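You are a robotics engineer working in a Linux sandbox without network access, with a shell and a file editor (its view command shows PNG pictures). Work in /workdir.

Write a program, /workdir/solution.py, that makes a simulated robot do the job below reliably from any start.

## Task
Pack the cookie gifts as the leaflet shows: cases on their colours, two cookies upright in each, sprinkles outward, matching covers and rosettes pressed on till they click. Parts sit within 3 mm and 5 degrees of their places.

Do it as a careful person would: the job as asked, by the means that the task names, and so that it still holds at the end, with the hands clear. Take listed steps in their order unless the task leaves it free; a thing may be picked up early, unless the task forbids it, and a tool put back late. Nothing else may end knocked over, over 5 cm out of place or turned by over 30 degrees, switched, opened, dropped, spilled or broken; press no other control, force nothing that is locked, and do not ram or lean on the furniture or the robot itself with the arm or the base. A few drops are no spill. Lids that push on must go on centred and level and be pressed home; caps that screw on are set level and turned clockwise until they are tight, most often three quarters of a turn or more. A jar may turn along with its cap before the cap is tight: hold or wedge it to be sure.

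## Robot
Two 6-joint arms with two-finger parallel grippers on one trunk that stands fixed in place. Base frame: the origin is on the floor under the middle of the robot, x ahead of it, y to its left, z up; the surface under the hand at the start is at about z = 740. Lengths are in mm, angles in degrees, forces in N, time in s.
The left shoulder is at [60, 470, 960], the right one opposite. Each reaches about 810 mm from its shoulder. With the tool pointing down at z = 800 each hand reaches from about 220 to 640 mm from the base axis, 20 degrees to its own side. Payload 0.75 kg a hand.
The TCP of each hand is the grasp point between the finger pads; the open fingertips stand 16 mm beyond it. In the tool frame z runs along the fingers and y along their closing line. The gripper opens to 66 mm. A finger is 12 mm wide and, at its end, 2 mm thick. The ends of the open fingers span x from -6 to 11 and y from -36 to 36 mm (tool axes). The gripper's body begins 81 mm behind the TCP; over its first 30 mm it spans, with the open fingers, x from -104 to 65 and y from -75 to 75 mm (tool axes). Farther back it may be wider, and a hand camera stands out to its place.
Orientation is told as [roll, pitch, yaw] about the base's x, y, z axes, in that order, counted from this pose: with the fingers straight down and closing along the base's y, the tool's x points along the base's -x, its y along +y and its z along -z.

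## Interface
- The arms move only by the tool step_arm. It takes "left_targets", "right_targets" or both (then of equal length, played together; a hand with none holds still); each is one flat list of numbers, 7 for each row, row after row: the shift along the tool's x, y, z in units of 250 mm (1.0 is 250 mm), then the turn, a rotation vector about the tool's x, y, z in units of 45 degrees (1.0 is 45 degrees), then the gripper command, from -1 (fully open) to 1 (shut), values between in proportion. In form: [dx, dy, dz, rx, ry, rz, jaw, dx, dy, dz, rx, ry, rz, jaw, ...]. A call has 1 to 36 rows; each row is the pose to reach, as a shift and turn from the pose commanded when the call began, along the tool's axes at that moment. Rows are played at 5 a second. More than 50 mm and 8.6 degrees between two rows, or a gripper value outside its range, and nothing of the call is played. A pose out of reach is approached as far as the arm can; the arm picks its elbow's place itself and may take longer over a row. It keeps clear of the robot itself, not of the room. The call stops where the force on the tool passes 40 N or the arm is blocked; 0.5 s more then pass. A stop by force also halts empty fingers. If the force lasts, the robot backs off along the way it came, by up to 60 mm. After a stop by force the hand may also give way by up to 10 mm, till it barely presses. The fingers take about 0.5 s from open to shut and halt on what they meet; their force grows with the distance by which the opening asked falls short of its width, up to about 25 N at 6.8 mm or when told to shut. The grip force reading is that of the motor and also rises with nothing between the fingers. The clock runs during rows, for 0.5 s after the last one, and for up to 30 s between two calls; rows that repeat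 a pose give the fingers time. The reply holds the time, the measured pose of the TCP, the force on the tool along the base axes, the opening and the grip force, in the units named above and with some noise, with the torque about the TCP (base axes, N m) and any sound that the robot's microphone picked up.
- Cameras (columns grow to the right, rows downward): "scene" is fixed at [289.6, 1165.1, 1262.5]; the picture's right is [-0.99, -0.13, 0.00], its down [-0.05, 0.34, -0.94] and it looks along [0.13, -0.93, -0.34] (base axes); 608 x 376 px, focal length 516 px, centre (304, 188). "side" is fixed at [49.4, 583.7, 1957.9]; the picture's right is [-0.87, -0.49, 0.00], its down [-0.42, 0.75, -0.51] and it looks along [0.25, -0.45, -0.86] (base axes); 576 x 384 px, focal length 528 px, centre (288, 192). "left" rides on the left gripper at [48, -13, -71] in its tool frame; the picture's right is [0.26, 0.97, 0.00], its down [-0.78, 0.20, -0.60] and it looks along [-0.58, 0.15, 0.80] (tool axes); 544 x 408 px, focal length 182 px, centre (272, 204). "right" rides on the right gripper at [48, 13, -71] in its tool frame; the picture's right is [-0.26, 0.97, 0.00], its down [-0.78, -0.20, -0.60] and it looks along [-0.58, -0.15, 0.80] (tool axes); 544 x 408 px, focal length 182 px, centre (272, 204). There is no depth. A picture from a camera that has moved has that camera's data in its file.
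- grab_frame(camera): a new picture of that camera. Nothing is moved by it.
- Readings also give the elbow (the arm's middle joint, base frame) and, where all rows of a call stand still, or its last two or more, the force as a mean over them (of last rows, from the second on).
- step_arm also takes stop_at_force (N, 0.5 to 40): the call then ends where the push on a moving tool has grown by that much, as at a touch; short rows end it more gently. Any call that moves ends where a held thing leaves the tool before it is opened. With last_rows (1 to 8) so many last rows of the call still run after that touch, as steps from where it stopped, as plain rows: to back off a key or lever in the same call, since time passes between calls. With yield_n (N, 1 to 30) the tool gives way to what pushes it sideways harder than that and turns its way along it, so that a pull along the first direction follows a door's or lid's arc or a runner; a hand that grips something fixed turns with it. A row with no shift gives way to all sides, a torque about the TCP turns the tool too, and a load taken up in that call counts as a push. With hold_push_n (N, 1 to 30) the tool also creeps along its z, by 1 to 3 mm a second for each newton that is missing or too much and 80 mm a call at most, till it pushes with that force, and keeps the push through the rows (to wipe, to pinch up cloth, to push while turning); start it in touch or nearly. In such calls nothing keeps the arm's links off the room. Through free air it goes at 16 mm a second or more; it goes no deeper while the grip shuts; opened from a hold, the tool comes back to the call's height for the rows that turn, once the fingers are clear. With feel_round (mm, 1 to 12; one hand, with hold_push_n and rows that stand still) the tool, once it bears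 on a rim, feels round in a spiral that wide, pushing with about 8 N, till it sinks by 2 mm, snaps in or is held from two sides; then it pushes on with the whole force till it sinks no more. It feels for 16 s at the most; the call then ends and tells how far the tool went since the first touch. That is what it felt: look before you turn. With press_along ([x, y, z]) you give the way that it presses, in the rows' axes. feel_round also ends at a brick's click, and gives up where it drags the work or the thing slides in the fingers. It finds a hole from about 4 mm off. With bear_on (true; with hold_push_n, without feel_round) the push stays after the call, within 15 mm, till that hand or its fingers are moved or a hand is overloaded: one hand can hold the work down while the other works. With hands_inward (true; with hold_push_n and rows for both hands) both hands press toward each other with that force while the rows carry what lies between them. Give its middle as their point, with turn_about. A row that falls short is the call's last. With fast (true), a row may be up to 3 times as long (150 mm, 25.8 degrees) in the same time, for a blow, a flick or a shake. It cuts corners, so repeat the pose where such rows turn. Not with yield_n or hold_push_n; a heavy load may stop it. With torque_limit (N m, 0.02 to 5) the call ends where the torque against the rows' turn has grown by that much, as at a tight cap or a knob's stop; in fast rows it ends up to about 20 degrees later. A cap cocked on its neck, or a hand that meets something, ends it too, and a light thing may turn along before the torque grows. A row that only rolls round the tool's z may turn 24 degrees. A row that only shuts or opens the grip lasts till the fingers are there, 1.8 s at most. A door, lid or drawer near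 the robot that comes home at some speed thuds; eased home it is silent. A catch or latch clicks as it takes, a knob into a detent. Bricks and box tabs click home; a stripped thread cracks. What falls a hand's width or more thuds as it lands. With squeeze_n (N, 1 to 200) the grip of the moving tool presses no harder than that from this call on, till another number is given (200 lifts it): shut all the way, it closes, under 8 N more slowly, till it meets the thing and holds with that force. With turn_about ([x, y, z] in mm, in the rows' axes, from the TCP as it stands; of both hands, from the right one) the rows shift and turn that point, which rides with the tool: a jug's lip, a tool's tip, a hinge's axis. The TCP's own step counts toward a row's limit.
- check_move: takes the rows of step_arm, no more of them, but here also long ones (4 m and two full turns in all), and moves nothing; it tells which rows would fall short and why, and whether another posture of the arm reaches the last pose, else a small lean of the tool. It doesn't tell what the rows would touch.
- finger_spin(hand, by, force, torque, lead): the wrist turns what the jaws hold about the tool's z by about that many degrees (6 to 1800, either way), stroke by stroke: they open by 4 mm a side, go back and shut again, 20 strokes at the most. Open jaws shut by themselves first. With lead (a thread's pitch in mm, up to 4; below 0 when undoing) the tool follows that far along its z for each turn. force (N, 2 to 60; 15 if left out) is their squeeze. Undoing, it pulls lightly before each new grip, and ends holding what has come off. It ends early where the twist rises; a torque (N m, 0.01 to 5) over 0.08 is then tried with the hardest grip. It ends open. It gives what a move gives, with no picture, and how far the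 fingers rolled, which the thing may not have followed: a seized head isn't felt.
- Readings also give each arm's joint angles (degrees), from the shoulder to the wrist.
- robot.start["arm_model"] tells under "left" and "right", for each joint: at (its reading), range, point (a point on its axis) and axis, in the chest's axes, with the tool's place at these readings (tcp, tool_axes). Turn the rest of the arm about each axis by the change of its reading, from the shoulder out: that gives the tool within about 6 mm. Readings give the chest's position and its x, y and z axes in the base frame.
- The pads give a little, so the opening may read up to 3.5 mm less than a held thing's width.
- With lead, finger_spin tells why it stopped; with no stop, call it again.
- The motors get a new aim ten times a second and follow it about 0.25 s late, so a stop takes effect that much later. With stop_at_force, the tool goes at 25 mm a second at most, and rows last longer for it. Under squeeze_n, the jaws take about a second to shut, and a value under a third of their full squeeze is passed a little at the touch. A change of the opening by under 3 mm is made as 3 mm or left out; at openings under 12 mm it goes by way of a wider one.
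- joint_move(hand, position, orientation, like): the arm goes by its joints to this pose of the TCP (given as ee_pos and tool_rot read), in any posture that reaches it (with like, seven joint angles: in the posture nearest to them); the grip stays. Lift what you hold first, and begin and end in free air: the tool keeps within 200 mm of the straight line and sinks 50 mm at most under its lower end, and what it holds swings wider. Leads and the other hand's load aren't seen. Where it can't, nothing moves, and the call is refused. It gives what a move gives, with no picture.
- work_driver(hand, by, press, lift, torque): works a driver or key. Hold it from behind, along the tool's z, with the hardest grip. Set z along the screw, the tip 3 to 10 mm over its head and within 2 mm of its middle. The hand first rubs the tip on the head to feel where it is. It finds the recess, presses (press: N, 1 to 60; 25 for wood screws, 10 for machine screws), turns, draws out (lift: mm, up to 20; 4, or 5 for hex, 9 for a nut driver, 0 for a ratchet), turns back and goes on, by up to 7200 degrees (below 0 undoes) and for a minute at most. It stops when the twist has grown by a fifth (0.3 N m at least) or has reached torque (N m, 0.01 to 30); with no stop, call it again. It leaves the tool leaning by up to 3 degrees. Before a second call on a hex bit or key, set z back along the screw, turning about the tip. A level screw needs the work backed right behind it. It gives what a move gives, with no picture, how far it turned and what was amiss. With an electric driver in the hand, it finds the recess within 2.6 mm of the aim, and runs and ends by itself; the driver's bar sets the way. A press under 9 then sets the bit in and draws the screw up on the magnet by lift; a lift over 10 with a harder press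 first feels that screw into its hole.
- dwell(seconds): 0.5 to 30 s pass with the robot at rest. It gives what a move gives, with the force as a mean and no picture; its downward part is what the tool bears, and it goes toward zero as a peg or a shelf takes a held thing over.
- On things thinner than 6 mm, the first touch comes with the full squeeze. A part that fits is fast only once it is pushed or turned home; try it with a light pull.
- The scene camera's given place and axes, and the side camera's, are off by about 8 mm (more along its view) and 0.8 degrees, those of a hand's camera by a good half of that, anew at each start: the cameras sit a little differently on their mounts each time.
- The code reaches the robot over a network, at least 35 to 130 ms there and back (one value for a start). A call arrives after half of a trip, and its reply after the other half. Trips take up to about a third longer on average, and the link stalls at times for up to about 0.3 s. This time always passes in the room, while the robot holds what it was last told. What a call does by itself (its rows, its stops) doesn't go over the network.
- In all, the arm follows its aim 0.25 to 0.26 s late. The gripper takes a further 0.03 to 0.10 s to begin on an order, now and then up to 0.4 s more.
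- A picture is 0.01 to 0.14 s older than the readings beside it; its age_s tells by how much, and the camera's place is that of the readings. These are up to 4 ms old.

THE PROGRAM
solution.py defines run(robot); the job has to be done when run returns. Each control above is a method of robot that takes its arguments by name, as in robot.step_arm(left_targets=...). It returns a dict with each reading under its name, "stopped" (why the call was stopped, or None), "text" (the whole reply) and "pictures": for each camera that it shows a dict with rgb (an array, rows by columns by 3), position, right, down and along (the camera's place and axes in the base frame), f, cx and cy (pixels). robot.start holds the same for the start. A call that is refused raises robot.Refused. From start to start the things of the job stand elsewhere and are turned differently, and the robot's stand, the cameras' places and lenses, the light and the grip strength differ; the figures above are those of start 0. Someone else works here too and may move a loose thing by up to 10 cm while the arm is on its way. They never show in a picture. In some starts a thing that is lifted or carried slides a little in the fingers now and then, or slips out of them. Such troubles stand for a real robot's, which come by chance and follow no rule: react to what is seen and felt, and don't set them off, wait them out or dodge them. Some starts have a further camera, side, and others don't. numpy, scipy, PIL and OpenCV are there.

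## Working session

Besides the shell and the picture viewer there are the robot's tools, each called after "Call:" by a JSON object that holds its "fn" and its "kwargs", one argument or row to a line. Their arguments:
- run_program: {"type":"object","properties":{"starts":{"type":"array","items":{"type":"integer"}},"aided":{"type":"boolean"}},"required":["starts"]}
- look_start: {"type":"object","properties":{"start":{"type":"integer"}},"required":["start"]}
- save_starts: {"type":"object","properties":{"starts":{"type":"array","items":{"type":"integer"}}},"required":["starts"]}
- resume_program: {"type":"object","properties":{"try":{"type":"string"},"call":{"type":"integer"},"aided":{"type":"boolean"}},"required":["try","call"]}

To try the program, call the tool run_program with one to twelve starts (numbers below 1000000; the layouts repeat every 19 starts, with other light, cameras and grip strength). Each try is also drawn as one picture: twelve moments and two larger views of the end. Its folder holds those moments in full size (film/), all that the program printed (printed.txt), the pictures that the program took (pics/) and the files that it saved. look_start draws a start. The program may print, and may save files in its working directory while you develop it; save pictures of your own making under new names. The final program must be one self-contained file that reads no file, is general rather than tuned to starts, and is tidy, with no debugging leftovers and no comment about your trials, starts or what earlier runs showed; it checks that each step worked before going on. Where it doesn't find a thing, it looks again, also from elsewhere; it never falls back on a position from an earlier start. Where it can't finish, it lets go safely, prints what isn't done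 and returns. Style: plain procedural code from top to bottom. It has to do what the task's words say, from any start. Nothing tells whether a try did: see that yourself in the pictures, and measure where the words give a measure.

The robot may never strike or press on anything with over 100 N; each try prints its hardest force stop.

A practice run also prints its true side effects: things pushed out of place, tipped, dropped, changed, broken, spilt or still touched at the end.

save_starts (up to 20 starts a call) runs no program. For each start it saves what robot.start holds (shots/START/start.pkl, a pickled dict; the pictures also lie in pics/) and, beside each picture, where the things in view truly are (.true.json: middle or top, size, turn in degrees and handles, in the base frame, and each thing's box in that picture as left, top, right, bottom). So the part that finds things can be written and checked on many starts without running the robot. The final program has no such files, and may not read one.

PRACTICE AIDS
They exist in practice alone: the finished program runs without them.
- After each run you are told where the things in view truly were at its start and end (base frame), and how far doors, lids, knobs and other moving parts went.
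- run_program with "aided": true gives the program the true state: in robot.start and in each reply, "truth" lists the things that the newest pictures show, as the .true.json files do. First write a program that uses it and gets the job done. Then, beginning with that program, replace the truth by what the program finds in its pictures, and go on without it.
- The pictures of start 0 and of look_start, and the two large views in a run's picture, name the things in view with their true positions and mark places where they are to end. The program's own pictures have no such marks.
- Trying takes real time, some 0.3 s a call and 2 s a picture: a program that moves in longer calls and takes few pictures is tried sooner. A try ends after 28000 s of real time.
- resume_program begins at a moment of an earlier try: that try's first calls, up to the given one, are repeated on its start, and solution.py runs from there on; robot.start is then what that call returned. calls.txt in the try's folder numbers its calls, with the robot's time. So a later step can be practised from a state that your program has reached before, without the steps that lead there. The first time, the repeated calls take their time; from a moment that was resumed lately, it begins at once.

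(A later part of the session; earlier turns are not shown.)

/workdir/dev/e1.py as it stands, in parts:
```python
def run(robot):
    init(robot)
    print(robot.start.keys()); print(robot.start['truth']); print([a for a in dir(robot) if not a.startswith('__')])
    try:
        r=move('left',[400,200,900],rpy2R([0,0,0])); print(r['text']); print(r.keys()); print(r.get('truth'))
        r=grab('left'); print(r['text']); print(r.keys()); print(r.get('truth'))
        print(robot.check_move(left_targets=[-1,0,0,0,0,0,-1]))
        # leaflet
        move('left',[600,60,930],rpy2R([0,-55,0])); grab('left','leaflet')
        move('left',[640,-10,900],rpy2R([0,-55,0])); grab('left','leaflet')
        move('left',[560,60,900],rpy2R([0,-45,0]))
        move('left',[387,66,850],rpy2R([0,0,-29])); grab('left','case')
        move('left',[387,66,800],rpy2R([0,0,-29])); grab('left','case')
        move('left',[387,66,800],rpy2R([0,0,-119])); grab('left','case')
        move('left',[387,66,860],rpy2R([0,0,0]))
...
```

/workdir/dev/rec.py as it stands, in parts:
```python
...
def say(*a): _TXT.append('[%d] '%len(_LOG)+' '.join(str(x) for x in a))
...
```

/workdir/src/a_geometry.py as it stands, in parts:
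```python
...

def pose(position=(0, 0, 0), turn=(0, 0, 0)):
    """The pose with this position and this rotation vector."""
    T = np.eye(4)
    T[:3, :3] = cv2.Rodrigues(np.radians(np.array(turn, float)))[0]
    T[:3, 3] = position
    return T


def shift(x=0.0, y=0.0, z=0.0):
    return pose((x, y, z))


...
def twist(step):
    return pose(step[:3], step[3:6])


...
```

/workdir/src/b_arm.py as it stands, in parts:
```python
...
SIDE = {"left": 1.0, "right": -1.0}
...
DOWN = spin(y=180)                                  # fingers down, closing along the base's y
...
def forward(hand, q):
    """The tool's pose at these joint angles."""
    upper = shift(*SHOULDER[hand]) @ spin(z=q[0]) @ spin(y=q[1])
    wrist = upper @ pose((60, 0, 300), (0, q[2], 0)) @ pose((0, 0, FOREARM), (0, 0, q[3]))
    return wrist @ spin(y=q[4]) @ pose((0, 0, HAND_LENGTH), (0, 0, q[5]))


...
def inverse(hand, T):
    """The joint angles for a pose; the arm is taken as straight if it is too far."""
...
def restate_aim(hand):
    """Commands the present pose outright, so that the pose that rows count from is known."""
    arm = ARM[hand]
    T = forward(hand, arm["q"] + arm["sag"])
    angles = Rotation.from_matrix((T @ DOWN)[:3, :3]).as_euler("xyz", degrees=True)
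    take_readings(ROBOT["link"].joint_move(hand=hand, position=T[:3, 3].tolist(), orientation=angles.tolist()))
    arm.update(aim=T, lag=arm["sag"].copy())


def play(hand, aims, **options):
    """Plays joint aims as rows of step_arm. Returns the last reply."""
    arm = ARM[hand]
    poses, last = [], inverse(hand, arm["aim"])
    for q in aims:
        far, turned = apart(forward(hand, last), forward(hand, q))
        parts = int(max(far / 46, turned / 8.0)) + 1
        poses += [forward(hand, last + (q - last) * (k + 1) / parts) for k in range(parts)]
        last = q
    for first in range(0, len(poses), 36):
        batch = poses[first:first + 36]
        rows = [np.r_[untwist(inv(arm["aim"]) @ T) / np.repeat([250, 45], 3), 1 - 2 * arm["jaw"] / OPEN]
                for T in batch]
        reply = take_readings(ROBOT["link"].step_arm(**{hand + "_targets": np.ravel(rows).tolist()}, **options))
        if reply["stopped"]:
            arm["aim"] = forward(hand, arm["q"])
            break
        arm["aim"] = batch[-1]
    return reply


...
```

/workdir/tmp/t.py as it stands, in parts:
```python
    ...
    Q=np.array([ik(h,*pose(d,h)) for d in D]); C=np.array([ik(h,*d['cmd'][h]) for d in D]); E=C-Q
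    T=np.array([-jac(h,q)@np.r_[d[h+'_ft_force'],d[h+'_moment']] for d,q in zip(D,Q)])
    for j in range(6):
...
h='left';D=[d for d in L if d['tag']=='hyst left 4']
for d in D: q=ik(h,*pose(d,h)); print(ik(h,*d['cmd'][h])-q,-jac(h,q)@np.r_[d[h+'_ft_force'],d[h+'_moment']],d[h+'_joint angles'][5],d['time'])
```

Call:
{"fn": "run_program", "kwargs": {
  "starts": [0,1,2,3,4,5,6,7,8,9]
}}

```text
start 0: the program ran to its end; ended at 210 s after 122 calls; force stops 0; side effects: none; picture: runs/006_start0/film.png
truly, at the start (base frame, mm): gift display stand middle [485.0, -20.0, 758.0], turned -90.0 degrees; pink cookie case middle [310.0, -136.0, 760.0], turned 87.0 degrees; gift cookie middle [459.0, 210.0, 780.0], turned -90.0 degrees; gift cookie middle [459.0, -250.0, 780.0], turned -90.0 degrees; red cookie case middle [583.0, -55.0, 760.0], turned -116.0 degrees; gift cookie middle [495.0, 210.0, 780.0], turned -90.0 degrees; gift cookie middle [495.0, -250.0, 780.0], turned -90.0 degrees; teal cookie case middle [387.0, 66.0, 760.0], turned -29.0 degrees; gift cookie middle [531.0, 210.0, 780.0], turned -90.0 degrees; gift cookie middle [531.0, -250.0, 780.0], turned -90.0 degrees; pink striped cover middle [592.0, -382.0, 774.0], turned -45.0 degrees; gold rosette middle [628.0, 270.0, 755.0], turned -71.0 degrees; red striped cover middle [345.0, -309.0, 774.0], turned -42.0 degrees; gold rosette middle [334.0, 349.0, 755.0], turned 25.0 degrees; teal striped cover middle [317.0, -407.0, 774.0], turned -73.0 degrees; gold rosette middle [377.0, 269.0, 755.0], turned 8.0 degrees
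truly, at the end (base frame, mm): gift display stand middle [485.0, -20.0, 758.0], turned -90.0 degrees; pink cookie case middle [310.0, -136.0, 760.0], turned 87.0 degrees; gift cookie middle [459.0, 210.0, 780.0], turned -90.0 degrees; gift cookie middle [459.0, -250.0, 780.0], turned -90.0 degrees; red cookie case middle [583.0, -55.0, 760.0], turned -116.0 degrees; gift cookie middle [495.0, 210.0, 780.0], turned -90.0 degrees; gift cookie middle [495.0, -250.0, 780.0], turned -90.0 degrees; teal cookie case middle [387.0, 66.0, 760.0], turned -29.0 degrees; gift cookie middle [531.0, 210.0, 780.0], turned -90.0 degrees; gift cookie middle [531.0, -250.0, 780.0], turned -90.0 degrees; pink striped cover middle [592.0, -382.0, 774.0], turned -45.0 degrees; gold rosette middle [628.0, 270.0, 755.0], turned -71.0 degrees; red striped cover middle [345.0, -309.0, 774.0], turned -42.0 degrees; gold rosette middle [334.0, 349.0, 755.0], turned 25.0 degrees; teal striped cover middle [317.0, -407.0, 774.0], turned -73.0 degrees; gold rosette middle [377.0, 269.0, 755.0], turned 8.0 degrees

start 1: the program ran to its end; ended at 206 s after 122 calls; force stops 0; side effects: none; picture: runs/006_start1/film.png
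truly, at the start (base frame, mm): gift display stand middle [544.0, 103.0, 758.0], turned 114.0 degrees; pink cookie case middle [307.0, -10.0, 760.0], turned 78.0 degrees; gift cookie middle [459.0, 310.0, 780.0], turned -90.0 degrees; gift cookie middle [459.0, -150.0, 780.0], turned -90.0 degrees; red cookie case middle [356.0, 209.0, 760.0], turned -170.0 degrees; gift cookie middle [495.0, 310.0, 780.0], turned -90.0 degrees; gift cookie middle [495.0, -150.0, 780.0], turned -90.0 degrees; teal cookie case middle [379.0, 107.0, 760.0], turned 125.0 degrees; gift cookie middle [531.0, 310.0, 780.0], turned -90.0 degrees; gift cookie middle [531.0, -150.0, 780.0], turned -90.0 degrees; pink striped cover middle [448.0, -349.0, 774.0], turned 90.0 degrees; gold rosette middle [348.0, 350.0, 755.0], turned -16.0 degrees; red striped cover middle [603.0, -236.0, 774.0], turned -16.0 degrees; gold rosette middle [646.0, 468.0, 752.0], turned -41.0 degrees; teal striped cover middle [322.0, -337.0, 774.0], turned 40.0 degrees; gold rosette middle [626.0, 346.0, 755.0], turned 20.0 degrees
truly, at the end (base frame, mm): gift display stand middle [544.0, 103.0, 758.0], turned 114.0 degrees; pink cookie case middle [307.0, -10.0, 760.0], turned 78.0 degrees; gift cookie middle [459.0, 310.0, 780.0], turned -90.0 degrees; gift cookie middle [459.0, -150.0, 780.0], turned -90.0 degrees; red cookie case middle [356.0, 209.0, 760.0], turned -170.0 degrees; gift cookie middle [495.0, 310.0, 780.0], turned -90.0 degrees; gift cookie middle [495.0, -150.0, 780.0], turned -90.0 degrees; teal cookie case middle [379.0, 107.0, 760.0], turned 125.0 degrees; gift cookie middle [531.0, 310.0, 780.0], turned -90.0 degrees; gift cookie middle [531.0, -150.0, 780.0], turned -90.0 degrees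; pink striped cover middle [448.0, -349.0, 774.0], turned 90.0 degrees; gold rosette middle [348.0, 350.0, 755.0], turned -16.0 degrees; red striped cover middle [603.0, -236.0, 774.0], turned -16.0 degrees; gold rosette middle [646.0, 468.0, 752.0], turned -41.0 degrees; teal striped cover middle [322.0, -337.0, 774.0], turned 40.0 degrees; gold rosette middle [626.0, 346.0, 755.0], turned 20.0 degrees

start 2: the program ran to its end; ended at 214 s after 122 calls; force stops 0; side effects: none; picture: runs/006_start2/film.png
truly, at the start (base frame, mm): gift display stand middle [482.0, -92.0, 758.0], turned -89.0 degrees; pink cookie case middle [316.0, -189.0, 760.0], turned -121.0 degrees; gift cookie middle [453.0, 137.0, 780.0], turned -89.0 degrees; gift cookie middle [460.0, -323.0, 780.0], turned -89.0 degrees; red cookie case middle [581.0, -12.0, 760.0], turned -91.0 degrees; gift cookie middle [489.0, 138.0, 780.0], turned -89.0 degrees; gift cookie middle [496.0, -322.0, 780.0], turned -89.0 degrees; teal cookie case middle [330.0, -83.0, 760.0], turned 104.0 degrees; gift cookie middle [525.0, 138.0, 780.0], turned -89.0 degrees; gift cookie middle [532.0, -322.0, 780.0], turned -89.0 degrees; pink striped cover middle [486.0, -549.0, 771.0], turned 87.0 degrees; gold rosette middle [495.0, 233.0, 755.0], turned 5.0 degrees; red striped cover middle [656.0, -437.0, 772.0], turned -170.0 degrees; gold rosette middle [507.0, 296.0, 755.0], turned 96.0 degrees; teal striped cover middle [344.0, -413.0, 774.0], turned 62.0 degrees; gold rosette middle [299.0, 292.0, 755.0], turned 21.0 degrees
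truly, at the end (base frame, mm): gift display stand middle [482.0, -92.0, 758.0], turned -89.0 degrees; pink cookie case middle [316.0, -189.0, 760.0], turned -121.0 degrees; gift cookie middle [453.0, 137.0, 780.0], turned -89.0 degrees; gift cookie middle [460.0, -323.0, 780.0], turned -89.0 degrees; red cookie case middle [581.0, -12.0, 760.0], turned -91.0 degrees; gift cookie middle [489.0, 138.0, 780.0], turned -89.0 degrees; gift cookie middle [496.0, -322.0, 780.0], turned -89.0 degrees; teal cookie case middle [330.0, -83.0, 760.0], turned 104.0 degrees; gift cookie middle [525.0, 138.0, 780.0], turned -89.0 degrees; gift cookie middle [532.0, -322.0, 780.0], turned -89.0 degrees; pink striped cover middle [486.0, -549.0, 771.0], turned 87.0 degrees; gold rosette middle [495.0, 233.0, 755.0], turned 5.0 degrees; red striped cover middle [656.0, -437.0, 772.0], turned -170.0 degrees; gold rosette middle [507.0, 296.0, 755.0], turned 96.0 degrees; teal striped cover middle [344.0, -413.0, 774.0], turned 62.0 degrees; gold rosette middle [299.0, 292.0, 755.0], turned 21.0 degrees

start 3: the program ran to its end; ended at 215 s after 122 calls; force stops 0; side effects: none; picture: runs/006_start3/film.png
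truly, at the start (base frame, mm): gift display stand middle [485.0, -70.0, 758.0], turned -90.0 degrees; pink cookie case middle [342.0, -288.0, 760.0], turned -97.0 degrees; gift cookie middle [459.0, 160.0, 780.0], turned -90.0 degrees; gift cookie middle [459.0, -300.0, 780.0], turned -90.0 degrees; red cookie case middle [595.0, -21.0, 760.0], turned -31.0 degrees; gift cookie middle [495.0, 160.0, 780.0], turned -90.0 degrees; gift cookie middle [495.0, -300.0, 780.0], turned -90.0 degrees; teal cookie case middle [322.0, 154.0, 760.0], turned 51.0 degrees; gift cookie middle [531.0, 160.0, 780.0], turned -90.0 degrees; gift cookie middle [531.0, -300.0, 780.0], turned -90.0 degrees; pink striped cover middle [425.0, -535.0, 770.0], turned -95.0 degrees; gold rosette middle [612.0, 265.0, 755.0], turned -2.0 degrees; red striped cover middle [648.0, -362.0, 772.0], turned -117.0 degrees; gold rosette middle [682.0, 210.0, 747.0], turned -115.0 degrees; teal striped cover middle [329.0, -439.0, 774.0], turned 81.0 degrees; gold rosette middle [324.0, 238.0, 755.0], turned 112.0 degrees
truly, at the end (base frame, mm): gift display stand middle [485.0, -70.0, 758.0], turned -90.0 degrees; pink cookie case middle [342.0, -288.0, 760.0], turned -97.0 degrees; gift cookie middle [459.0, 160.0, 780.0], turned -90.0 degrees; gift cookie middle [459.0, -300.0, 780.0], turned -90.0 degrees; red cookie case middle [595.0, -21.0, 760.0], turned -31.0 degrees; gift cookie middle [495.0, 160.0, 780.0], turned -90.0 degrees; gift cookie middle [495.0, -300.0, 780.0], turned -90.0 degrees; teal cookie case middle [322.0, 154.0, 760.0], turned 51.0 degrees; gift cookie middle [531.0, 160.0, 780.0], turned -90.0 degrees; gift cookie middle [531.0, -300.0, 780.0], turned -90.0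 degrees; pink striped cover middle [425.0, -535.0, 770.0], turned -95.0 degrees; gold rosette middle [612.0, 265.0, 755.0], turned -2.0 degrees; red striped cover middle [648.0, -362.0, 772.0], turned -117.0 degrees; gold rosette middle [682.0, 210.0, 747.0], turned -115.0 degrees; teal striped cover middle [329.0, -439.0, 774.0], turned 81.0 degrees; gold rosette middle [324.0, 238.0, 755.0], turned 112.0 degrees

start 4: the program ran to its end; ended at 219 s after 122 calls; force stops 0; side effects: none; picture: runs/006_start4/film.png
truly, at the start (base frame, mm): gift display stand middle [533.0, 63.0, 758.0], turned 83.0 degrees; pink cookie case middle [335.0, -3.0, 760.0], turned 89.0 degrees; gift cookie middle [459.0, 310.0, 780.0], turned -90.0 degrees; gift cookie middle [459.0, -150.0, 780.0], turned -90.0 degrees; red cookie case middle [384.0, 261.0, 760.0], turned 132.0 degrees; gift cookie middle [495.0, 310.0, 780.0], turned -90.0 degrees; gift cookie middle [495.0, -150.0, 780.0], turned -90.0 degrees; teal cookie case middle [388.0, 127.0, 760.0], turned 34.0 degrees; gift cookie middle [531.0, 310.0, 780.0], turned -90.0 degrees; gift cookie middle [531.0, -150.0, 780.0], turned -90.0 degrees; pink striped cover middle [322.0, -342.0, 774.0], turned 88.0 degrees; gold rosette middle [297.0, 346.0, 755.0], turned -1.0 degrees; red striped cover middle [665.0, -307.0, 771.0], turned 120.0 degrees; gold rosette middle [630.0, 444.0, 755.0], turned -159.0 degrees; teal striped cover middle [386.0, -246.0, 774.0], turned 113.0 degrees; gold rosette middle [444.0, 432.0, 755.0], turned -164.0 degrees
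truly, at the end (base frame, mm): gift display stand middle [533.0, 63.0, 758.0], turned 83.0 degrees; pink cookie case middle [335.0, -3.0, 760.0], turned 89.0 degrees; gift cookie middle [459.0, 310.0, 780.0], turned -90.0 degrees; gift cookie middle [459.0, -150.0, 780.0], turned -90.0 degrees; red cookie case middle [384.0, 261.0, 760.0], turned 132.0 degrees; gift cookie middle [495.0, 310.0, 780.0], turned -90.0 degrees; gift cookie middle [495.0, -150.0, 780.0], turned -90.0 degrees; teal cookie case middle [388.0, 127.0, 760.0], turned 34.0 degrees; gift cookie middle [531.0, 310.0, 780.0], turned -90.0 degrees; gift cookie middle [531.0, -150.0, 780.0], turned -90.0 degrees; pink striped cover middle [322.0, -342.0, 774.0], turned 88.0 degrees; gold rosette middle [297.0, 346.0, 755.0], turned -1.0 degrees; red striped cover middle [665.0, -307.0, 771.0], turned 120.0 degrees; gold rosette middle [630.0, 444.0, 755.0], turned -159.0 degrees; teal striped cover middle [386.0, -246.0, 774.0], turned 113.0 degrees; gold rosette middle [444.0, 432.0, 755.0], turned -164.0 degrees

start 5: the program ran to its end; ended at 215 s after 122 calls; force stops 0; side effects: none; picture: runs/006_start5/film.png
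truly, at the start (base frame, mm): gift display stand middle [485.0, -20.0, 758.0], turned -90.0 degrees; pink cookie case middle [582.0, -57.0, 760.0], turned -13.0 degrees; gift cookie middle [459.0, 210.0, 780.0], turned -90.0 degrees; gift cookie middle [459.0, -250.0, 780.0], turned -90.0 degrees; red cookie case middle [349.0, 219.0, 760.0], turned 129.0 degrees; gift cookie middle [495.0, 210.0, 780.0], turned -90.0 degrees; gift cookie middle [495.0, -250.0, 780.0], turned -90.0 degrees; teal cookie case middle [387.0, -47.0, 760.0], turned 38.0 degrees; gift cookie middle [531.0, 210.0, 780.0], turned -90.0 degrees; gift cookie middle [531.0, -250.0, 780.0], turned -90.0 degrees; pink striped cover middle [473.0, -476.0, 770.0], turned 179.0 degrees; gold rosette middle [631.0, 325.0, 755.0], turned 133.0 degrees; red striped cover middle [667.0, -284.0, 770.0], turned -80.0 degrees; gold rosette middle [484.0, 310.0, 755.0], turned -113.0 degrees; teal striped cover middle [306.0, -362.0, 774.0], turned 97.0 degrees; gold rosette middle [645.0, 262.0, 752.0], turned -161.0 degrees
truly, at the end (base frame, mm): gift display stand middle [485.0, -20.0, 758.0], turned -90.0 degrees; pink cookie case middle [582.0, -57.0, 760.0], turned -13.0 degrees; gift cookie middle [459.0, 210.0, 780.0], turned -90.0 degrees; gift cookie middle [459.0, -250.0, 780.0], turned -90.0 degrees; red cookie case middle [349.0, 219.0, 760.0], turned 129.0 degrees; gift cookie middle [495.0, 210.0, 780.0], turned -90.0 degrees; gift cookie middle [495.0, -250.0, 780.0], turned -90.0 degrees; teal cookie case middle [387.0, -47.0, 760.0], turned 38.0 degrees; gift cookie middle [531.0, 210.0, 780.0], turned -90.0 degrees; gift cookie middle [531.0, -250.0, 780.0], turned -90.0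 degrees; pink striped cover middle [473.0, -476.0, 770.0], turned 179.0 degrees; gold rosette middle [631.0, 325.0, 755.0], turned 133.0 degrees; red striped cover middle [667.0, -284.0, 770.0], turned -80.0 degrees; gold rosette middle [484.0, 310.0, 755.0], turned -113.0 degrees; teal striped cover middle [306.0, -362.0, 774.0], turned 97.0 degrees; gold rosette middle [645.0, 262.0, 752.0], turned -161.0 degrees

start 6: the program ran to its end; ended at 208 s after 122 calls; force stops 0; side effects: none; picture: runs/006_start6/film.png
truly, at the start (base frame, mm): gift display stand middle [491.0, -22.0, 758.0], turned -89.0 degrees; pink cookie case middle [351.0, -278.0, 760.0], turned 77.0 degrees; gift cookie middle [460.0, 208.0, 780.0], turned -89.0 degrees; gift cookie middle [470.0, -252.0, 780.0], turned -89.0 degrees; red cookie case middle [333.0, 218.0, 760.0], turned 43.0 degrees; gift cookie middle [496.0, 208.0, 780.0], turned -89.0 degrees; gift cookie middle [506.0, -252.0, 780.0], turned -89.0 degrees; teal cookie case middle [594.0, 76.0, 760.0], turned 69.0 degrees; gift cookie middle [532.0, 209.0, 780.0], turned -89.0 degrees; gift cookie middle [542.0, -251.0, 780.0], turned -89.0 degrees; pink striped cover middle [379.0, -374.0, 774.0], turned -82.0 degrees; gold rosette middle [352.0, 318.0, 755.0], turned 29.0 degrees; red striped cover middle [627.0, -295.0, 774.0], turned 154.0 degrees; gold rosette middle [609.0, 249.0, 755.0], turned -157.0 degrees; teal striped cover middle [349.0, -479.0, 770.0], turned 174.0 degrees; gold rosette middle [626.0, 337.0, 755.0], turned -45.0 degrees
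truly, at the end (base frame, mm): gift display stand middle [491.0, -22.0, 758.0], turned -89.0 degrees; pink cookie case middle [351.0, -278.0, 760.0], turned 77.0 degrees; gift cookie middle [460.0, 208.0, 780.0], turned -89.0 degrees; gift cookie middle [470.0, -252.0, 780.0], turned -89.0 degrees; red cookie case middle [333.0, 218.0, 760.0], turned 43.0 degrees; gift cookie middle [496.0, 208.0, 780.0], turned -89.0 degrees; gift cookie middle [506.0, -252.0, 780.0], turned -89.0 degrees; teal cookie case middle [594.0, 76.0, 760.0], turned 69.0 degrees; gift cookie middle [532.0, 209.0, 780.0], turned -89.0 degrees; gift cookie middle [542.0, -251.0, 780.0], turned -89.0 degrees; pink striped cover middle [379.0, -374.0, 774.0], turned -82.0 degrees; gold rosette middle [352.0, 318.0, 755.0], turned 29.0 degrees; red striped cover middle [627.0, -295.0, 774.0], turned 154.0 degrees; gold rosette middle [609.0, 249.0, 755.0], turned -157.0 degrees; teal striped cover middle [349.0, -479.0, 770.0], turned 174.0 degrees; gold rosette middle [626.0, 337.0, 755.0], turned -45.0 degrees

start 7: the program ran to its end; ended at 213 s after 122 calls; force stops 0; side effects: none; picture: runs/006_start7/film.png
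truly, at the start (base frame, mm): gift display stand middle [485.0, 85.0, 758.0], turned -91.0 degrees; pink cookie case middle [323.0, -157.0, 760.0], turned -103.0 degrees; gift cookie middle [463.0, 315.0, 780.0], turned -91.0 degrees; gift cookie middle [454.0, -145.0, 780.0], turned -91.0 degrees; red cookie case middle [318.0, 248.0, 760.0], turned 63.0 degrees; gift cookie middle [499.0, 314.0, 780.0], turned -91.0 degrees; gift cookie middle [490.0, -145.0, 780.0], turned -91.0 degrees; teal cookie case middle [349.0, 97.0, 760.0], turned 60.0 degrees; gift cookie middle [535.0, 314.0, 780.0], turned -91.0 degrees; gift cookie middle [526.0, -146.0, 780.0], turned -91.0 degrees; pink striped cover middle [469.0, -342.0, 774.0], turned -92.0 degrees; gold rosette middle [373.0, 451.0, 755.0], turned 46.0 degrees; red striped cover middle [618.0, -265.0, 774.0], turned -102.0 degrees; gold rosette middle [385.0, 345.0, 755.0], turned -153.0 degrees; teal striped cover middle [328.0, -314.0, 774.0], turned 94.0 degrees; gold rosette middle [582.0, 430.0, 755.0], turned -55.0 degrees
truly, at the end (base frame, mm): gift display stand middle [485.0, 85.0, 758.0], turned -91.0 degrees; pink cookie case middle [323.0, -157.0, 760.0], turned -103.0 degrees; gift cookie middle [463.0, 315.0, 780.0], turned -91.0 degrees; gift cookie middle [454.0, -145.0, 780.0], turned -91.0 degrees; red cookie case middle [318.0, 248.0, 760.0], turned 63.0 degrees; gift cookie middle [499.0, 314.0, 780.0], turned -91.0 degrees; gift cookie middle [490.0, -145.0, 780.0], turned -91.0 degrees; teal cookie case middle [349.0, 97.0, 760.0], turned 60.0 degrees; gift cookie middle [535.0, 314.0, 780.0], turned -91.0 degrees; gift cookie middle [526.0, -146.0, 780.0], turned -91.0 degrees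; pink striped cover middle [469.0, -342.0, 774.0], turned -92.0 degrees; gold rosette middle [373.0, 451.0, 755.0], turned 46.0 degrees; red striped cover middle [618.0, -265.0, 774.0], turned -102.0 degrees; gold rosette middle [385.0, 345.0, 755.0], turned -153.0 degrees; teal striped cover middle [328.0, -314.0, 774.0], turned 94.0 degrees; gold rosette middle [582.0, 430.0, 755.0], turned -55.0 degrees

start 8: the program ran to its end; ended at 209 s after 122 calls; force stops 0; side effects: none; picture: runs/006_start8/film.png
truly, at the start (base frame, mm): gift display stand middle [483.0, -22.0, 758.0], turned -91.0 degrees; pink cookie case middle [318.0, -219.0, 760.0], turned -134.0 degrees; gift cookie middle [460.0, 208.0, 780.0], turned -91.0 degrees; gift cookie middle [455.0, -252.0, 780.0], turned -91.0 degrees; red cookie case middle [345.0, 141.0, 760.0], turned 96.0 degrees; gift cookie middle [496.0, 208.0, 780.0], turned -91.0 degrees; gift cookie middle [491.0, -252.0, 780.0], turned -91.0 degrees; teal cookie case middle [389.0, -31.0, 760.0], turned 178.0 degrees; gift cookie middle [532.0, 208.0, 780.0], turned -91.0 degrees; gift cookie middle [527.0, -252.0, 780.0], turned -91.0 degrees; pink striped cover middle [462.0, -448.0, 774.0], turned 104.0 degrees; gold rosette middle [327.0, 312.0, 755.0], turned 22.0 degrees; red striped cover middle [598.0, -325.0, 774.0], turned -75.0 degrees; gold rosette middle [549.0, 299.0, 755.0], turned -161.0 degrees; teal striped cover middle [595.0, -421.0, 774.0], turned 73.0 degrees; gold rosette middle [619.0, 266.0, 755.0], turned 121.0 degrees
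truly, at the end (base frame, mm): gift display stand middle [483.0, -22.0, 758.0], turned -91.0 degrees; pink cookie case middle [318.0, -219.0, 760.0], turned -134.0 degrees; gift cookie middle [460.0, 208.0, 780.0], turned -91.0 degrees; gift cookie middle [455.0, -252.0, 780.0], turned -91.0 degrees; red cookie case middle [345.0, 141.0, 760.0], turned 96.0 degrees; gift cookie middle [496.0, 208.0, 780.0], turned -91.0 degrees; gift cookie middle [491.0, -252.0, 780.0], turned -91.0 degrees; teal cookie case middle [389.0, -31.0, 760.0], turned 178.0 degrees; gift cookie middle [532.0, 208.0, 780.0], turned -91.0 degrees; gift cookie middle [527.0, -252.0, 780.0], turned -91.0 degrees; pink striped cover middle [462.0, -448.0, 774.0], turned 104.0 degrees; gold rosette middle [327.0, 312.0, 755.0], turned 22.0 degrees; red striped cover middle [598.0, -325.0, 774.0], turned -75.0 degrees; gold rosette middle [549.0, 299.0, 755.0], turned -161.0 degrees; teal striped cover middle [595.0, -421.0, 774.0], turned 73.0 degrees; gold rosette middle [619.0, 266.0, 755.0], turned 121.0 degrees

start 9: the program ran to its end; ended at 209 s after 122 calls; force stops 0; side effects: none; picture: runs/006_start9/film.png
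truly, at the start (base frame, mm): gift display stand middle [450.0, -97.0, 758.0], turned 93.0 degrees; pink cookie case middle [335.0, -237.0, 760.0], turned -126.0 degrees; gift cookie middle [409.0, 160.0, 780.0], turned -90.0 degrees; gift cookie middle [409.0, -300.0, 780.0], turned -90.0 degrees; red cookie case middle [278.0, 64.0, 760.0], turned -178.0 degrees; gift cookie middle [445.0, 160.0, 780.0], turned -90.0 degrees; gift cookie middle [445.0, -300.0, 780.0], turned -90.0 degrees; teal cookie case middle [295.0, -50.0, 760.0], turned 113.0 degrees; gift cookie middle [481.0, 160.0, 780.0], turned -90.0 degrees; gift cookie middle [481.0, -300.0, 780.0], turned -90.0 degrees; pink striped cover middle [414.0, -481.0, 774.0], turned 92.0 degrees; gold rosette middle [552.0, 197.0, 755.0], turned 97.0 degrees; red striped cover middle [606.0, -324.0, 771.0], turned 109.0 degrees; gold rosette middle [406.0, 251.0, 755.0], turned -176.0 degrees; teal striped cover middle [494.0, -475.0, 774.0], turned 10.0 degrees; gold rosette middle [277.0, 297.0, 755.0], turned 66.0 degrees
truly, at the end (base frame, mm): gift display stand middle [450.0, -97.0, 758.0], turned 93.0 degrees; pink cookie case middle [335.0, -237.0, 760.0], turned -126.0 degrees; gift cookie middle [409.0, 160.0, 780.0], turned -90.0 degrees; gift cookie middle [409.0, -300.0, 780.0], turned -90.0 degrees; red cookie case middle [278.0, 64.0, 760.0], turned -178.0 degrees; gift cookie middle [445.0, 160.0, 780.0], turned -90.0 degrees; gift cookie middle [445.0, -300.0, 780.0], turned -90.0 degrees; teal cookie case middle [295.0, -50.0, 760.0], turned 113.0 degrees; gift cookie middle [481.0, 160.0, 780.0], turned -90.0 degrees; gift cookie middle [481.0, -300.0, 780.0], turned -90.0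 degrees; pink striped cover middle [414.0, -481.0, 774.0], turned 92.0 degrees; gold rosette middle [552.0, 197.0, 755.0], turned 97.0 degrees; red striped cover middle [606.0, -324.0, 771.0], turned 109.0 degrees; gold rosette middle [406.0, 251.0, 755.0], turned -176.0 degrees; teal striped cover middle [494.0, -475.0, 774.0], turned 10.0 degrees; gold rosette middle [277.0, 297.0, 755.0], turned 66.0 degrees
```

```bash
cd /workdir; grep -E "prec" runs/006_start0/say.txt | cut -d' ' -f3- | sed 's/  */ /g'; for i in 0 1 2 3 4 5; do tail -1 runs/006_start$i/say.txt; done; cat > tmp/pr.py <<'E'
import re,glob,numpy as np,sys
np.set_printoptions(precision=2,suppress=True)
E=[]
for f in glob.glob(f'runs/{sys.argv[1]}_start*/say.txt'):
    for l in open(f):
        if 'prec' in l: E.append([[float(x) for x in m.split()] for m in re.findall(r'\[([^\]]*)\]',l)[1:]])
E=np.array(E); print(E.shape); print(np.c_[np.sqrt((E**2).mean(0)),np.percentile(np.hypot(E[...,0],E[...,1]),[50,90,100],axis=0).T,E[...,2].mean(0)])
E
python tmp/pr.py 006
```

```text
left [-1. -1.1 2.1] [-1.2 -0.6 4.9] [-0.9 -0.4 4.8] [-0.6 -0.5 2.8] [-0.3 0. -0.4] [-0.3 -0.2 0.5] [-1.5 0.4 1.6] [-0.9 0.1 5.9]
left [ 0.8 0.6 -1.1] [ 0.2 -0.3 -1.2] [ 0.3 -0.3 -1.1] [ 0.3 -0.3 -1. ] [-0.7 0.4 -1.9] [ 0.5 -0.6 -0.6] [-0.2 -0.1 -0.5] [ 1.1 -1.4 1.3]
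left [-2.7 0.7 0.6] [ 0.1 -0.6 0.3] [ 0.4 0.1 -0.3] [ 1. 0.3 -0.7] [ 0.2 0.6 -0.2] [0.3 0.6 0.1] [0.1 0.4 0.3] [0.6 0.3 2. ]
left [ 0. 0.1 -0.6] [ 0.3 -0.4 0.9] [0.1 0.7 0. ] [ 0.6 -1.3 -0.2] [ 1.2 -0.5 -0.6] [ 0.1 -0.9 -0.1] [-0.1 -0.6 -1. ] [-0.3 -0.9 -0.7]
left [-1.3 0.7 -3. ] [-1.4 -0.4 -1.5] [-0.6 -1.1 -1. ] [-0.4 0.2 -0.4] [-1.1 -0.4 -1.4] [-1.8 -0.8 -1. ] [-1.1 -0.3 -1.2] [-0.6 -0.5 -0.5]
right [-0.2 0.3 0.5] [ 0.3 -0.4 0.7] [ 0.2 -0.4 0.7] [ 0.2 -0.4 0.7] [-0.4 -0.8 -0.3] [-0.5 -0.7 -0. ] [ 1.2 0. -0.7] [-1. -0.8 9.5]
right [2.2 0.3 0.7] [-1. -0.3 -1.6] [ 0.3 -0.3 -2. ] [ 0.2 -0.4 -2. ] [-0.7 0.3 -1.3] [-0.7 -1.2 0.1] [-0.8 0.5 -0.4] [ 0. -0.4 0.2]
right [ 0. -0.6 0.3] [ 0.3 -0.5 0.3] [ 0.4 -0.6 0.2] [ 0.1 0.3 -0.1] [-0.9 -0.3 1. ] [-0.9 -0.1 1.2] [-0.6 0. 1.7] [-1.2 -0.3 4.1]
right [ 0.5 0.7 -0.4] [ 0.2 -0.6 0.2] [ 0.5 -1. 0.6] [ 0.7 -0.5 0.6] [ 0.2 0. -1. ] [ 0.5 -0.1 -0.9] [0.5 0.2 0.2] [ 0.2 -0.3 -2. ]
right [-0.9 0.4 -2.9] [-0.5 0.3 -0.1] [-0.2 0.1 0.2] [-0. 0. 0.4] [-0. 0.7 0.8] [ 0. 0.5 -0.6] [-0.5 0.5 -0.1] [ 0.7 -0.9 -1.7]
[122] [ 0.03 -0.86 -0.23  0.03 -0.08 -0.03] [0.08 0.6  0.49 0.12 0.1  0.15]
[122] [ 0.   -0.68 -0.49 -0.    0.04  0.06] [0.11 0.64 0.27 0.19 0.26 0.22]
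[122] [-0.06 -0.76 -0.41 -0.01  0.02 -0.1 ] [0.14 0.58 0.41 0.08 0.31 0.27]
[122] [ 0.01 -0.79 -0.24 -0.   -0.25 -0.09] [0.15 0.68 0.38 0.19 0.17 0.22]
[122] [ 0.04 -0.89 -0.33  0.07 -0.   -0.13] [0.13 0.67 0.44 0.09 0.15 0.29]
[122] [ 0.02 -0.72 -0.48 -0.01 -0.04  0.01] [0.13 0.66 0.4  0.13 0.23 0.12]
(100, 8, 3)
[[ 1.01  0.87  1.75  1.11  1.81  3.19 -0.29]
 [ 0.78  0.75  1.24  0.77  1.64  2.73  0.07]
 [ 0.71  0.65  1.54  0.81  1.51  2.02  0.33]
 [ 0.84  0.63  1.44  0.67  1.5   4.79  0.31]
 [ 1.05  0.66  1.59  0.85  1.71  4.2   0.23]
 [ 0.94  0.7   1.51  0.88  1.93  3.05  0.51]
 [ 0.97  0.77  1.5   0.92  1.84  3.54  0.46]
 [ 0.99  0.8   3.86  1.    1.84  3.36  1.66]]
```

```bash
cd /workdir; cat > dev/replay.py <<'E'
import pickle, numpy as np, cv2, glob, sys, os, json
np.set_printoptions(precision=2,suppress=True,linewidth=200)
class End(BaseException): pass
def loadpic(run,n,c,meta):
    d=dict(meta); d['rgb']=cv2.imread(f'{run}/pics/{n:03d}_{c}.png')[...,::-1].copy(); return d
class Fake:
    class Refused(Exception): pass
    def __init__(s,run,hook=None):
        D=pickle.load(open(run+'/log.pkl','rb')); s.run=run; s.log=D['log']; s.n=0; s.hook=hook; s.snap=D['snap']; s.start=dict(D['start'])
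        s.base=0
        if os.path.exists(run+'/calls.txt'): s.base=len(open(run+'/calls.txt').read().strip().split('\n'))-len(s.log)
        s.start['pictures']={c:loadpic(run,s.base,c,p) for c,p in s.start['pictures'].items() if os.path.exists(f'{run}/pics/{s.base:03d}_{c}.png')}
    def __getattr__(s,name):
        def f(**kw):
            if s.n>=len(s.log): raise End('log ended')
            n,k,r=s.log[s.n]
            if n!=name: raise End(f'call {s.n+1}: {name} instead of {n}')
            s.n+=1; r=dict(r)
            if 'refused' in r: raise s.Refused(r['refused'])
            r['pictures']={c:loadpic(s.run,s.n+s.base,c,p) for c,p in r['pictures'].items()}
            if s.hook: s.hook(s.n,name,kw,r)
            return r
        return f
def source(*extra):
    return ''.join(open(f).read() for f in sorted(glob.glob('/workdir/src/*.py'))+list(extra))
E
cat > tmp/fr.py <<'E'
exec(open('/workdir/dev/replay.py').read())
exec(source())
D=[]
for st in range(10):
    L=pickle.load(open(f'runs/006_start{st}/log.pkl','rb'))['log']; aim={}; last={}
    for n,kw,r in L:
        if n=='joint_move':
            T=shift(*kw['position']); T[:3,:3]=Rotation.from_euler('xyz',kw['orientation'],degrees=True).as_matrix(); h=kw['hand']; aim[h]=T@DOWN
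        elif n=='step_arm':
            h='left' if 'left_targets' in kw else 'right'; rows=np.reshape(kw[h+'_targets'],(-1,7)); P=[aim[h]]+[aim[h]@twist(x[:6]*np.repeat([250,45],3)) for x in rows]; aim[h]=P[-1]
            Q=np.array([inverse(h,T) for T in P])
        else: continue
        j=r[h+'_joint angles']; s=-SIDE[h]; q=np.array([s*j[0],j[1],j[3],s*j[4],j[5],s*j[6]])
        if n=='step_arm': D.append(dict(st=st,h=h,Q=Q,q=q,q0=last[h],F=r[h+'_ft_force'],t=r['time']))
        last[h]=q
pickle.dump(D,open('tmp/fr.pkl','wb'))
for j in range(6):
  for sg in(1,-1):
    X=[];Y=[];G=[]
    for d in D:
        dq=d['q'][j]-d['q0'][j]; Q=d['Q']
        if sg*dq>0.25 and sg*(Q[-1,j]-Q[max(len(Q)-4,0),j])>0:
            q=np.radians(d['q']); a=np.sin(q[1]+.197); b=np.sin(q[1]+q[2]); z=forward(d['h'],d['q'])[:3,2]; c=z[0]*np.cos(q[0])+z[1]*np.sin(q[0])
            X.append([1,a,b,c,min(abs(dq),3)/3,min(abs(Q[-2,j]-Q[-3,j]),3) if len(Q)>3 else 0]); Y.append(Q[-1,j]-d['q'][j]); G.append(d['st']*2+(d['h']=='left'))
    X=np.array(X);Y=np.array(Y);G=np.array(G); w=np.linalg.lstsq(X,Y,rcond=None)[0]; r=Y-X@w
    gm=np.array([r[G==g].mean() for g in range(20)])
    print(j,sg,len(Y),'mean %.2f sd %.2f'%(Y.mean(),Y.std()),w,'res %.2f between %.2f within %.2f'%(r.std(),gm.std(),(r-gm[G]).std()))
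E
python tmp/fr.py
```

```text
0 1 192 mean 0.12 sd 0.14 [-0.03 -0.21  0.21  0.07  0.11 -0.05] res 0.13 between 0.04 within 0.12
0 -1 174 mean -0.12 sd 0.12 [ 0.02  0.18 -0.25  0.02 -0.02  0.03] res 0.11 between 0.04 within 0.10
1 1 344 mean -0.39 sd 0.20 [ 0.43 -0.26 -0.77  0.09  0.03  0.06] res 0.17 between 0.06 within 0.16
1 -1 289 mean -1.77 sd 0.48 [-0.26 -1.46 -0.84 -0.03 -0.03 -0.02] res 0.18 between 0.07 within 0.17
2 1 362 mean -0.03 sd 0.27 [ 0.57 -0.03 -0.7  -0.59  0.15  0.01] res 0.25 between 0.09 within 0.23
2 -1 333 mean -0.79 sd 0.36 [ 0.5   0.14 -1.45  0.03  0.22 -0.16] res 0.33 between 0.11 within 0.31
3 1 124 mean 0.07 sd 0.14 [-0.3  -0.05  0.35  0.28  0.07  0.16] res 0.12 between 0.07 within 0.10
3 -1 131 mean -0.04 sd 0.14 [ 0.31  0.07 -0.33 -0.26 -0.09 -0.19] res 0.11 between 0.05 within 0.10
4 1 309 mean 0.17 sd 0.27 [-0.88 -0.02  1.06  0.37  0.06 -0.  ] res 0.26 between 0.06 within 0.25
4 -1 505 mean -0.16 sd 0.23 [ 0.29  0.3  -0.65  0.32  0.01 -0.17] res 0.21 between 0.06 within 0.20
5 1 270 mean 0.14 sd 0.22 [ 0.15  0.04 -0.2   0.13  0.12  0.04] res 0.20 between 0.08 within 0.18
5 -1 241 mean -0.12 sd 0.20 [ 0.41 -0.05 -0.4   0.01 -0.13 -0.02] res 0.18 between 0.08 within 0.16
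```

```bash
cd /workdir; cat > tmp/fr2.py <<'E'
exec(open('/workdir/dev/replay.py').read())
exec(source())
D=pickle.load(open('tmp/fr.pkl','rb'))
def feats(h,q):
    r=np.radians(q); a=np.sin(r[1]+.197); b=np.sin(r[1]+r[2]); z=forward(h,q)[:3,2]; c=z[0]*np.cos(r[0])+z[1]*np.sin(r[0]); return a,b,c
for j in (0,1,2,4):
    X=[];Y=[];M=[]
    for i,d in enumerate(D):
        dq=d['q'][j]-d['q0'][j]; Q=d['Q']; sg=np.sign(dq); a,b,c=feats(d['h'],d['q'])
        if abs(dq)>0.25 and sg*(Q[-1,j]-Q[max(len(Q)-4,0),j])>0:
            t={0:0,1:a+b*.8+c*.15,2:b+c*.2,4:c}[j]
            X.append([1,t,sg,sg*abs(t)]); Y.append(Q[-1,j]-d['q'][j]); M.append((abs(dq),len(Q),sg,i,d['q'][j],d['st']*2+(d['h']=='left')))
    X=np.array(X);Y=np.array(Y);M=np.array(M); w=np.linalg.lstsq(X,Y,rcond=None)[0]; r=Y-X@w; print('joint',j,w,'res %.2f'%r.std())
    for lo,hi in((.25,.5),(.5,1),(1,2),(2,5),(5,15),(15,200)):
        k=(M[:,0]>lo)&(M[:,0]<=hi); 
        if k.sum()>5: print('   travel',lo,hi,k.sum(),'signed res %.2f sd %.2f'%((r*M[:,2])[k].mean(),(r*M[:,2])[k].std()))
    k=np.flatnonzero((np.diff(M[:,3])==1)&(np.diff(M[:,2])==0)&(M[1:,0]<2)); print('   corr consecutive',np.corrcoef(r[k],r[k+1])[0,1].round(2))
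for d in D[8:32]: print(len(d['Q'])-1,'dcmd',d['Q'][-1]-d['Q'][0],'dq',d['q']-d['q0'],'lag',d['Q'][-1]-d['q'])
E
python tmp/fr2.py | sed 's/  */ /g'
```

```text
joint 0 [0. 0. 0.12 0. ] res 0.13
 travel 0.25 0.5 7 signed res -0.09 sd 0.09
 travel 1 2 12 signed res 0.12 sd 0.08
 travel 2 5 126 signed res 0.02 sd 0.10
 travel 5 15 108 signed res -0.01 sd 0.11
 travel 15 200 113 signed res -0.01 sd 0.16
 corr consecutive -0.52
joint 1 [-0.01 -0.85 0.06 0.54] res 0.18
 travel 0.25 0.5 203 signed res -0.03 sd 0.14
 travel 0.5 1 30 signed res -0.05 sd 0.20
 travel 1 2 43 signed res -0.00 sd 0.17
 travel 2 5 42 signed res -0.00 sd 0.15
 travel 5 15 183 signed res 0.04 sd 0.20
 travel 15 200 132 signed res 0.01 sd 0.21
 corr consecutive 0.57
joint 2 [ 0.53 -0.98 0.28 0.09] res 0.31
 travel 0.25 0.5 169 signed res -0.01 sd 0.20
 travel 0.5 1 105 signed res -0.17 sd 0.28
 travel 1 2 76 signed res 0.01 sd 0.30
 travel 2 5 58 signed res -0.20 sd 0.28
 travel 5 15 64 signed res 0.12 sd 0.29
 travel 15 200 223 signed res 0.10 sd 0.34
 corr consecutive 0.19
joint 4 [-0.01 0.55 0.16 0.13] res 0.24
 travel 0.25 0.5 191 signed res 0.00 sd 0.19
 travel 0.5 1 177 signed res -0.09 sd 0.21
 travel 1 2 37 signed res -0.01 sd 0.28
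 travel 2 5 188 signed res -0.01 sd 0.27
 travel 5 15 171 signed res 0.10 sd 0.21
 travel 15 200 50 signed res 0.02 sd 0.29
 corr consecutive 0.4
27 dcmd [ -14.87 8.78 -17.94 0. 9.6 -145.29] dq [ -14.9 8.5 -17.4 0.1 8.8 -144.8] lag [ 0. -0.3 -0.92 -0.06 0.46 -0.2 ]
7 dcmd [ -2.91 11.61 -14.02 -0.2 2.39 -2.9 ] dq [ -2.8 12.1 -14.7 -0.1 3. -2.8] lag [-0.11 -0.79 -0.23 -0.15 -0.14 -0.3 ]
2 dcmd [-0.06 -1.4 0.9 -0. -0.69 -0.05] dq [ 0. 0. 0.6 0. -0.7 -0.1] lag [-0.17 -2.19 0.07 -0.15 -0.13 -0.25]
2 dcmd [ 0. -0.21 -0.65 -0. 0.44 0.52] dq [-0.1 0. 0. 0. 0. 0.3] lag [-0.07 -2.39 -0.59 -0.15 0.3 -0.02]
2 dcmd [ 0. 0. 0. 0. 0. -0.52] dq [ 0. -0.2 0. 0. 0. -0.4] lag [-0.07 -2.19 -0.59 -0.15 0.3 -0.15]
2 dcmd [ 0. 0.15 0.87 0. -0.79 0.52] dq [ 0. -0.1 0. -0.2 0. 0.5] lag [-0.07 -1.95 0.29 0.05 -0.49 -0.12]
3 dcmd [ 0. 1.46 0.3 0.15 -0.45 -0.52] dq [ 0. 0. 0.8 0.1 -1.1 -0.4] lag [-0.07 -0.49 -0.21 0.09 0.16 -0.25]
3 dcmd [ 0. 0.21 0.39 -0.15 -0.42 0. ] dq [ 0. 0.2 0.7 0. -0.5 -0.1] lag [-0.07 -0.48 -0.52 -0.05 0.23 -0.15]
4 dcmd [ 0. -2.26 -2.68 -0. 3.26 0.52] dq [ 0. 0. -3.1 0.1 3.7 0.3] lag [-0.07 -2.74 -0.1 -0.15 -0.21 0.08]
34 dcmd [ 2.52 -10.09 13.09 0. -3.14 182.41] dq [ 2.3 -10.5 12.6 -0.2 -3. 182.4] lag [ 0.15 -2.33 0.39 0.05 -0.35 0.08]
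7 dcmd [ 3.36 -5.95 17.39 0.15 -11.35 3.25] dq [ 3.5 -6.2 17.8 0.1 -11.6 3.5] lag [ 0.01 -2.09 -0.01 0.09 -0.1 -0.17]
2 dcmd [-0.14 1.67 -0.5 0. 0.22 -0.49] dq [-0.2 0. 0. 0.1 0. -0.8] lag [ 0.07 -0.41 -0.52 -0.01 0.12 0.14]
2 dcmd [ 0.08 0. -0. -0.15 0. 0.31] dq [0. 0. 0. 0.1 0. 0. ] lag [ 0.14 -0.41 -0.52 -0.25 0.12 0.46]
2 dcmd [0. 0. 0. 0. 0. 0.] dq [0. 0. 0. 0. 0. 0.] lag [ 0.14 -0.41 -0.52 -0.25 0.12 0.46]
3 dcmd [-0. 0.23 0.23 -0. -0.61 0. ] dq [ 0. 0.2 0. 0. -0.5 0.5] lag [ 0.14 -0.38 -0.29 -0.25 0.01 -0.04]
4 dcmd [-0. 0.37 0.61 -0. -0.46 -0.31] dq [ 0.1 0.2 0.6 -0.1 -0.6 -0.2] lag [ 0.04 -0.22 -0.28 -0.15 0.15 -0.16]
3 dcmd [ 0. 0.32 -0.09 0. -0.61 0.31] dq [ 0. 0.5 0. 0. -0.5 0. ] lag [ 0.04 -0.4 -0.37 -0.15 0.05 0.16]
4 dcmd [ 0. -3.14 -1.56 -0. 3.23 0. ] dq [ 0. -1.6 -1. -0.1 2.9 0.1] lag [ 0.04 -1.94 -0.93 -0.05 0.37 0.06]
34 dcmd [ -5.05 10.13 -16.84 -6.81 -2.09 -183.14] dq [ -4.9 8.7 -17.1 -6.7 -1.4 -182.9] lag [-0.1 -0.51 -0.67 -0.16 -0.31 -0.18]
6 dcmd [ -2.65 11.58 -16.5 0.84 4.8 -3.23] dq [ -2.7 11.3 -16. 0.8 4.4 -3.3] lag [-0.05 -0.24 -1.18 -0.12 0.09 -0.11]
2 dcmd [-0. 0.11 -0.29 -0.22 -0.47 0.25] dq [ 0. 0.1 -0.3 -0.1 -0.6 0. ] lag [-0.05 -0.22 -1.16 -0.24 0.23 0.13]
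2 dcmd [ 0. 0. -0.17 -0. 0.4 0. ] dq [ 0. 0.1 -0.2 -0.2 0.3 0.3] lag [-0.05 -0.32 -1.13 -0.04 0.33 -0.17]
2 dcmd [ 0. 0. 0. 0.13 -0. -0.19] dq [ 0. 0. -0.2 0.1 0.1 -0.1] lag [-0.05 -0.32 -0.93 -0.01 0.23 -0.25]
3 dcmd [ 0.09 0.13 1.34 -0.15 -0.86 0.24] dq [ 0. 0.2 0.5 -0.1 -0.4 0. ] lag [ 0.04 -0.39 -0.09 -0.06 -0.24 -0.02]
```

```bash
cd /workdir; cat > tmp/fr3.py <<'E'
exec(open('/workdir/dev/replay.py').read())
exec(source())
D=pickle.load(open('tmp/fr.pkl','rb'))
for j in (0,1,2,4,5):
    X=[];Y=[];M=[]
    for i,d in enumerate(D):
        dq=d['q']-d['q0']; Q=d['Q']; sg=np.sign(dq[j]); q=d['q']
        r=np.radians(q); a=np.sin(r[1]+.197); b=np.sin(r[1]+r[2]); R=forward(d['h'],q)[:3,:3]; rad=np.array([np.cos(r[0]),np.sin(r[0]),0])@R
        if abs(dq[j])>0.25 and sg*(Q[-1,j]-Q[max(len(Q)-4,0),j])>0:
            X.append([1,a,b,rad[2],rad[0],sg,sg*a,sg*b,sg*(abs(dq[j])>5),np.tanh(dq[1]/3),np.tanh(dq[2]/3),np.tanh(dq[4]/3)]); Y.append(Q[-1,j]-d['q'][j]); M.append((abs(dq[j]),len(Q),sg,i,d['q'][j],d['st']*2+(d['h']=='left')))
    X=np.array(X);Y=np.array(Y);M=np.array(M); w=np.linalg.lstsq(X,Y,rcond=None)[0]; r=Y-X@w; print('joint',j,w,'res %.2f'%r.std())
    out=[]
    for per in np.exp(np.linspace(np.log(1.),np.log(120),900)):
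        e=[0,0]
        for g in range(20):
            k=M[:,5]==g; c=np.c_[np.cos(2*np.pi*M[k,4]/per),np.sin(2*np.pi*M[k,4]/per)]; o=np.c_[np.ones(k.sum()),M[k,2]]
            for m,A in enumerate((np.c_[o,c],np.c_[o,c*M[k,2:3]])): e[m]+=((r[k]-A@np.linalg.lstsq(A,r[k],rcond=None)[0])**2).sum()
        out.append((per,*np.sqrt(np.array(e)/len(r))))
    out=np.array(out); print('  median',np.median(out[:,1:],0).round(3),'best',out[out[:,1].argmin()].round(3).tolist(),out[out[:,2].argmin()].round(3).tolist())
E
python tmp/fr3.py | sed 's/  */ /g'
```

```text
joint 0 [ 0.05 -0.02 -0.03 0.01 -0. -0.11 -0.17 0.38 -0.07 -0. -0.02 -0. ] res 0.12
 median [0.1 0.1] best [120.0, 0.092, 0.098] [1.251, 0.105, 0.095]
joint 1 [-0.37 -1.03 -0.17 0.14 0.01 0.11 0.39 0.43 0.18 0.02 0.14 0.05] res 0.18
 median [0.16 0.16] best [1.483, 0.153, 0.157] [4.167, 0.158, 0.153]
joint 2 [ 0.09 0.01 -0.56 -0.17 -0.02 0.31 -0.04 0.1 0.42 0.04 -0.31 -0.05] res 0.29
 median [0.26 0.27] best [5.585, 0.253, 0.264] [2.917, 0.267, 0.259]
joint 4 [-0.14 0. 0.14 0.42 0.04 0.09 -0.02 0.06 0.02 0.12 0.12 0.09] res 0.23
 median [0.22 0.22] best [2.03, 0.212, 0.218] [10.304, 0.214, 0.214]
joint 5 [ 0.12 -0.02 -0.11 0.07 -0.02 -0.27 0.01 0.37 0.09 0.01 -0. 0. ] res 0.20
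 median [0.17 0.17] best [2.247, 0.151, 0.173] [1.192, 0.168, 0.161]
```

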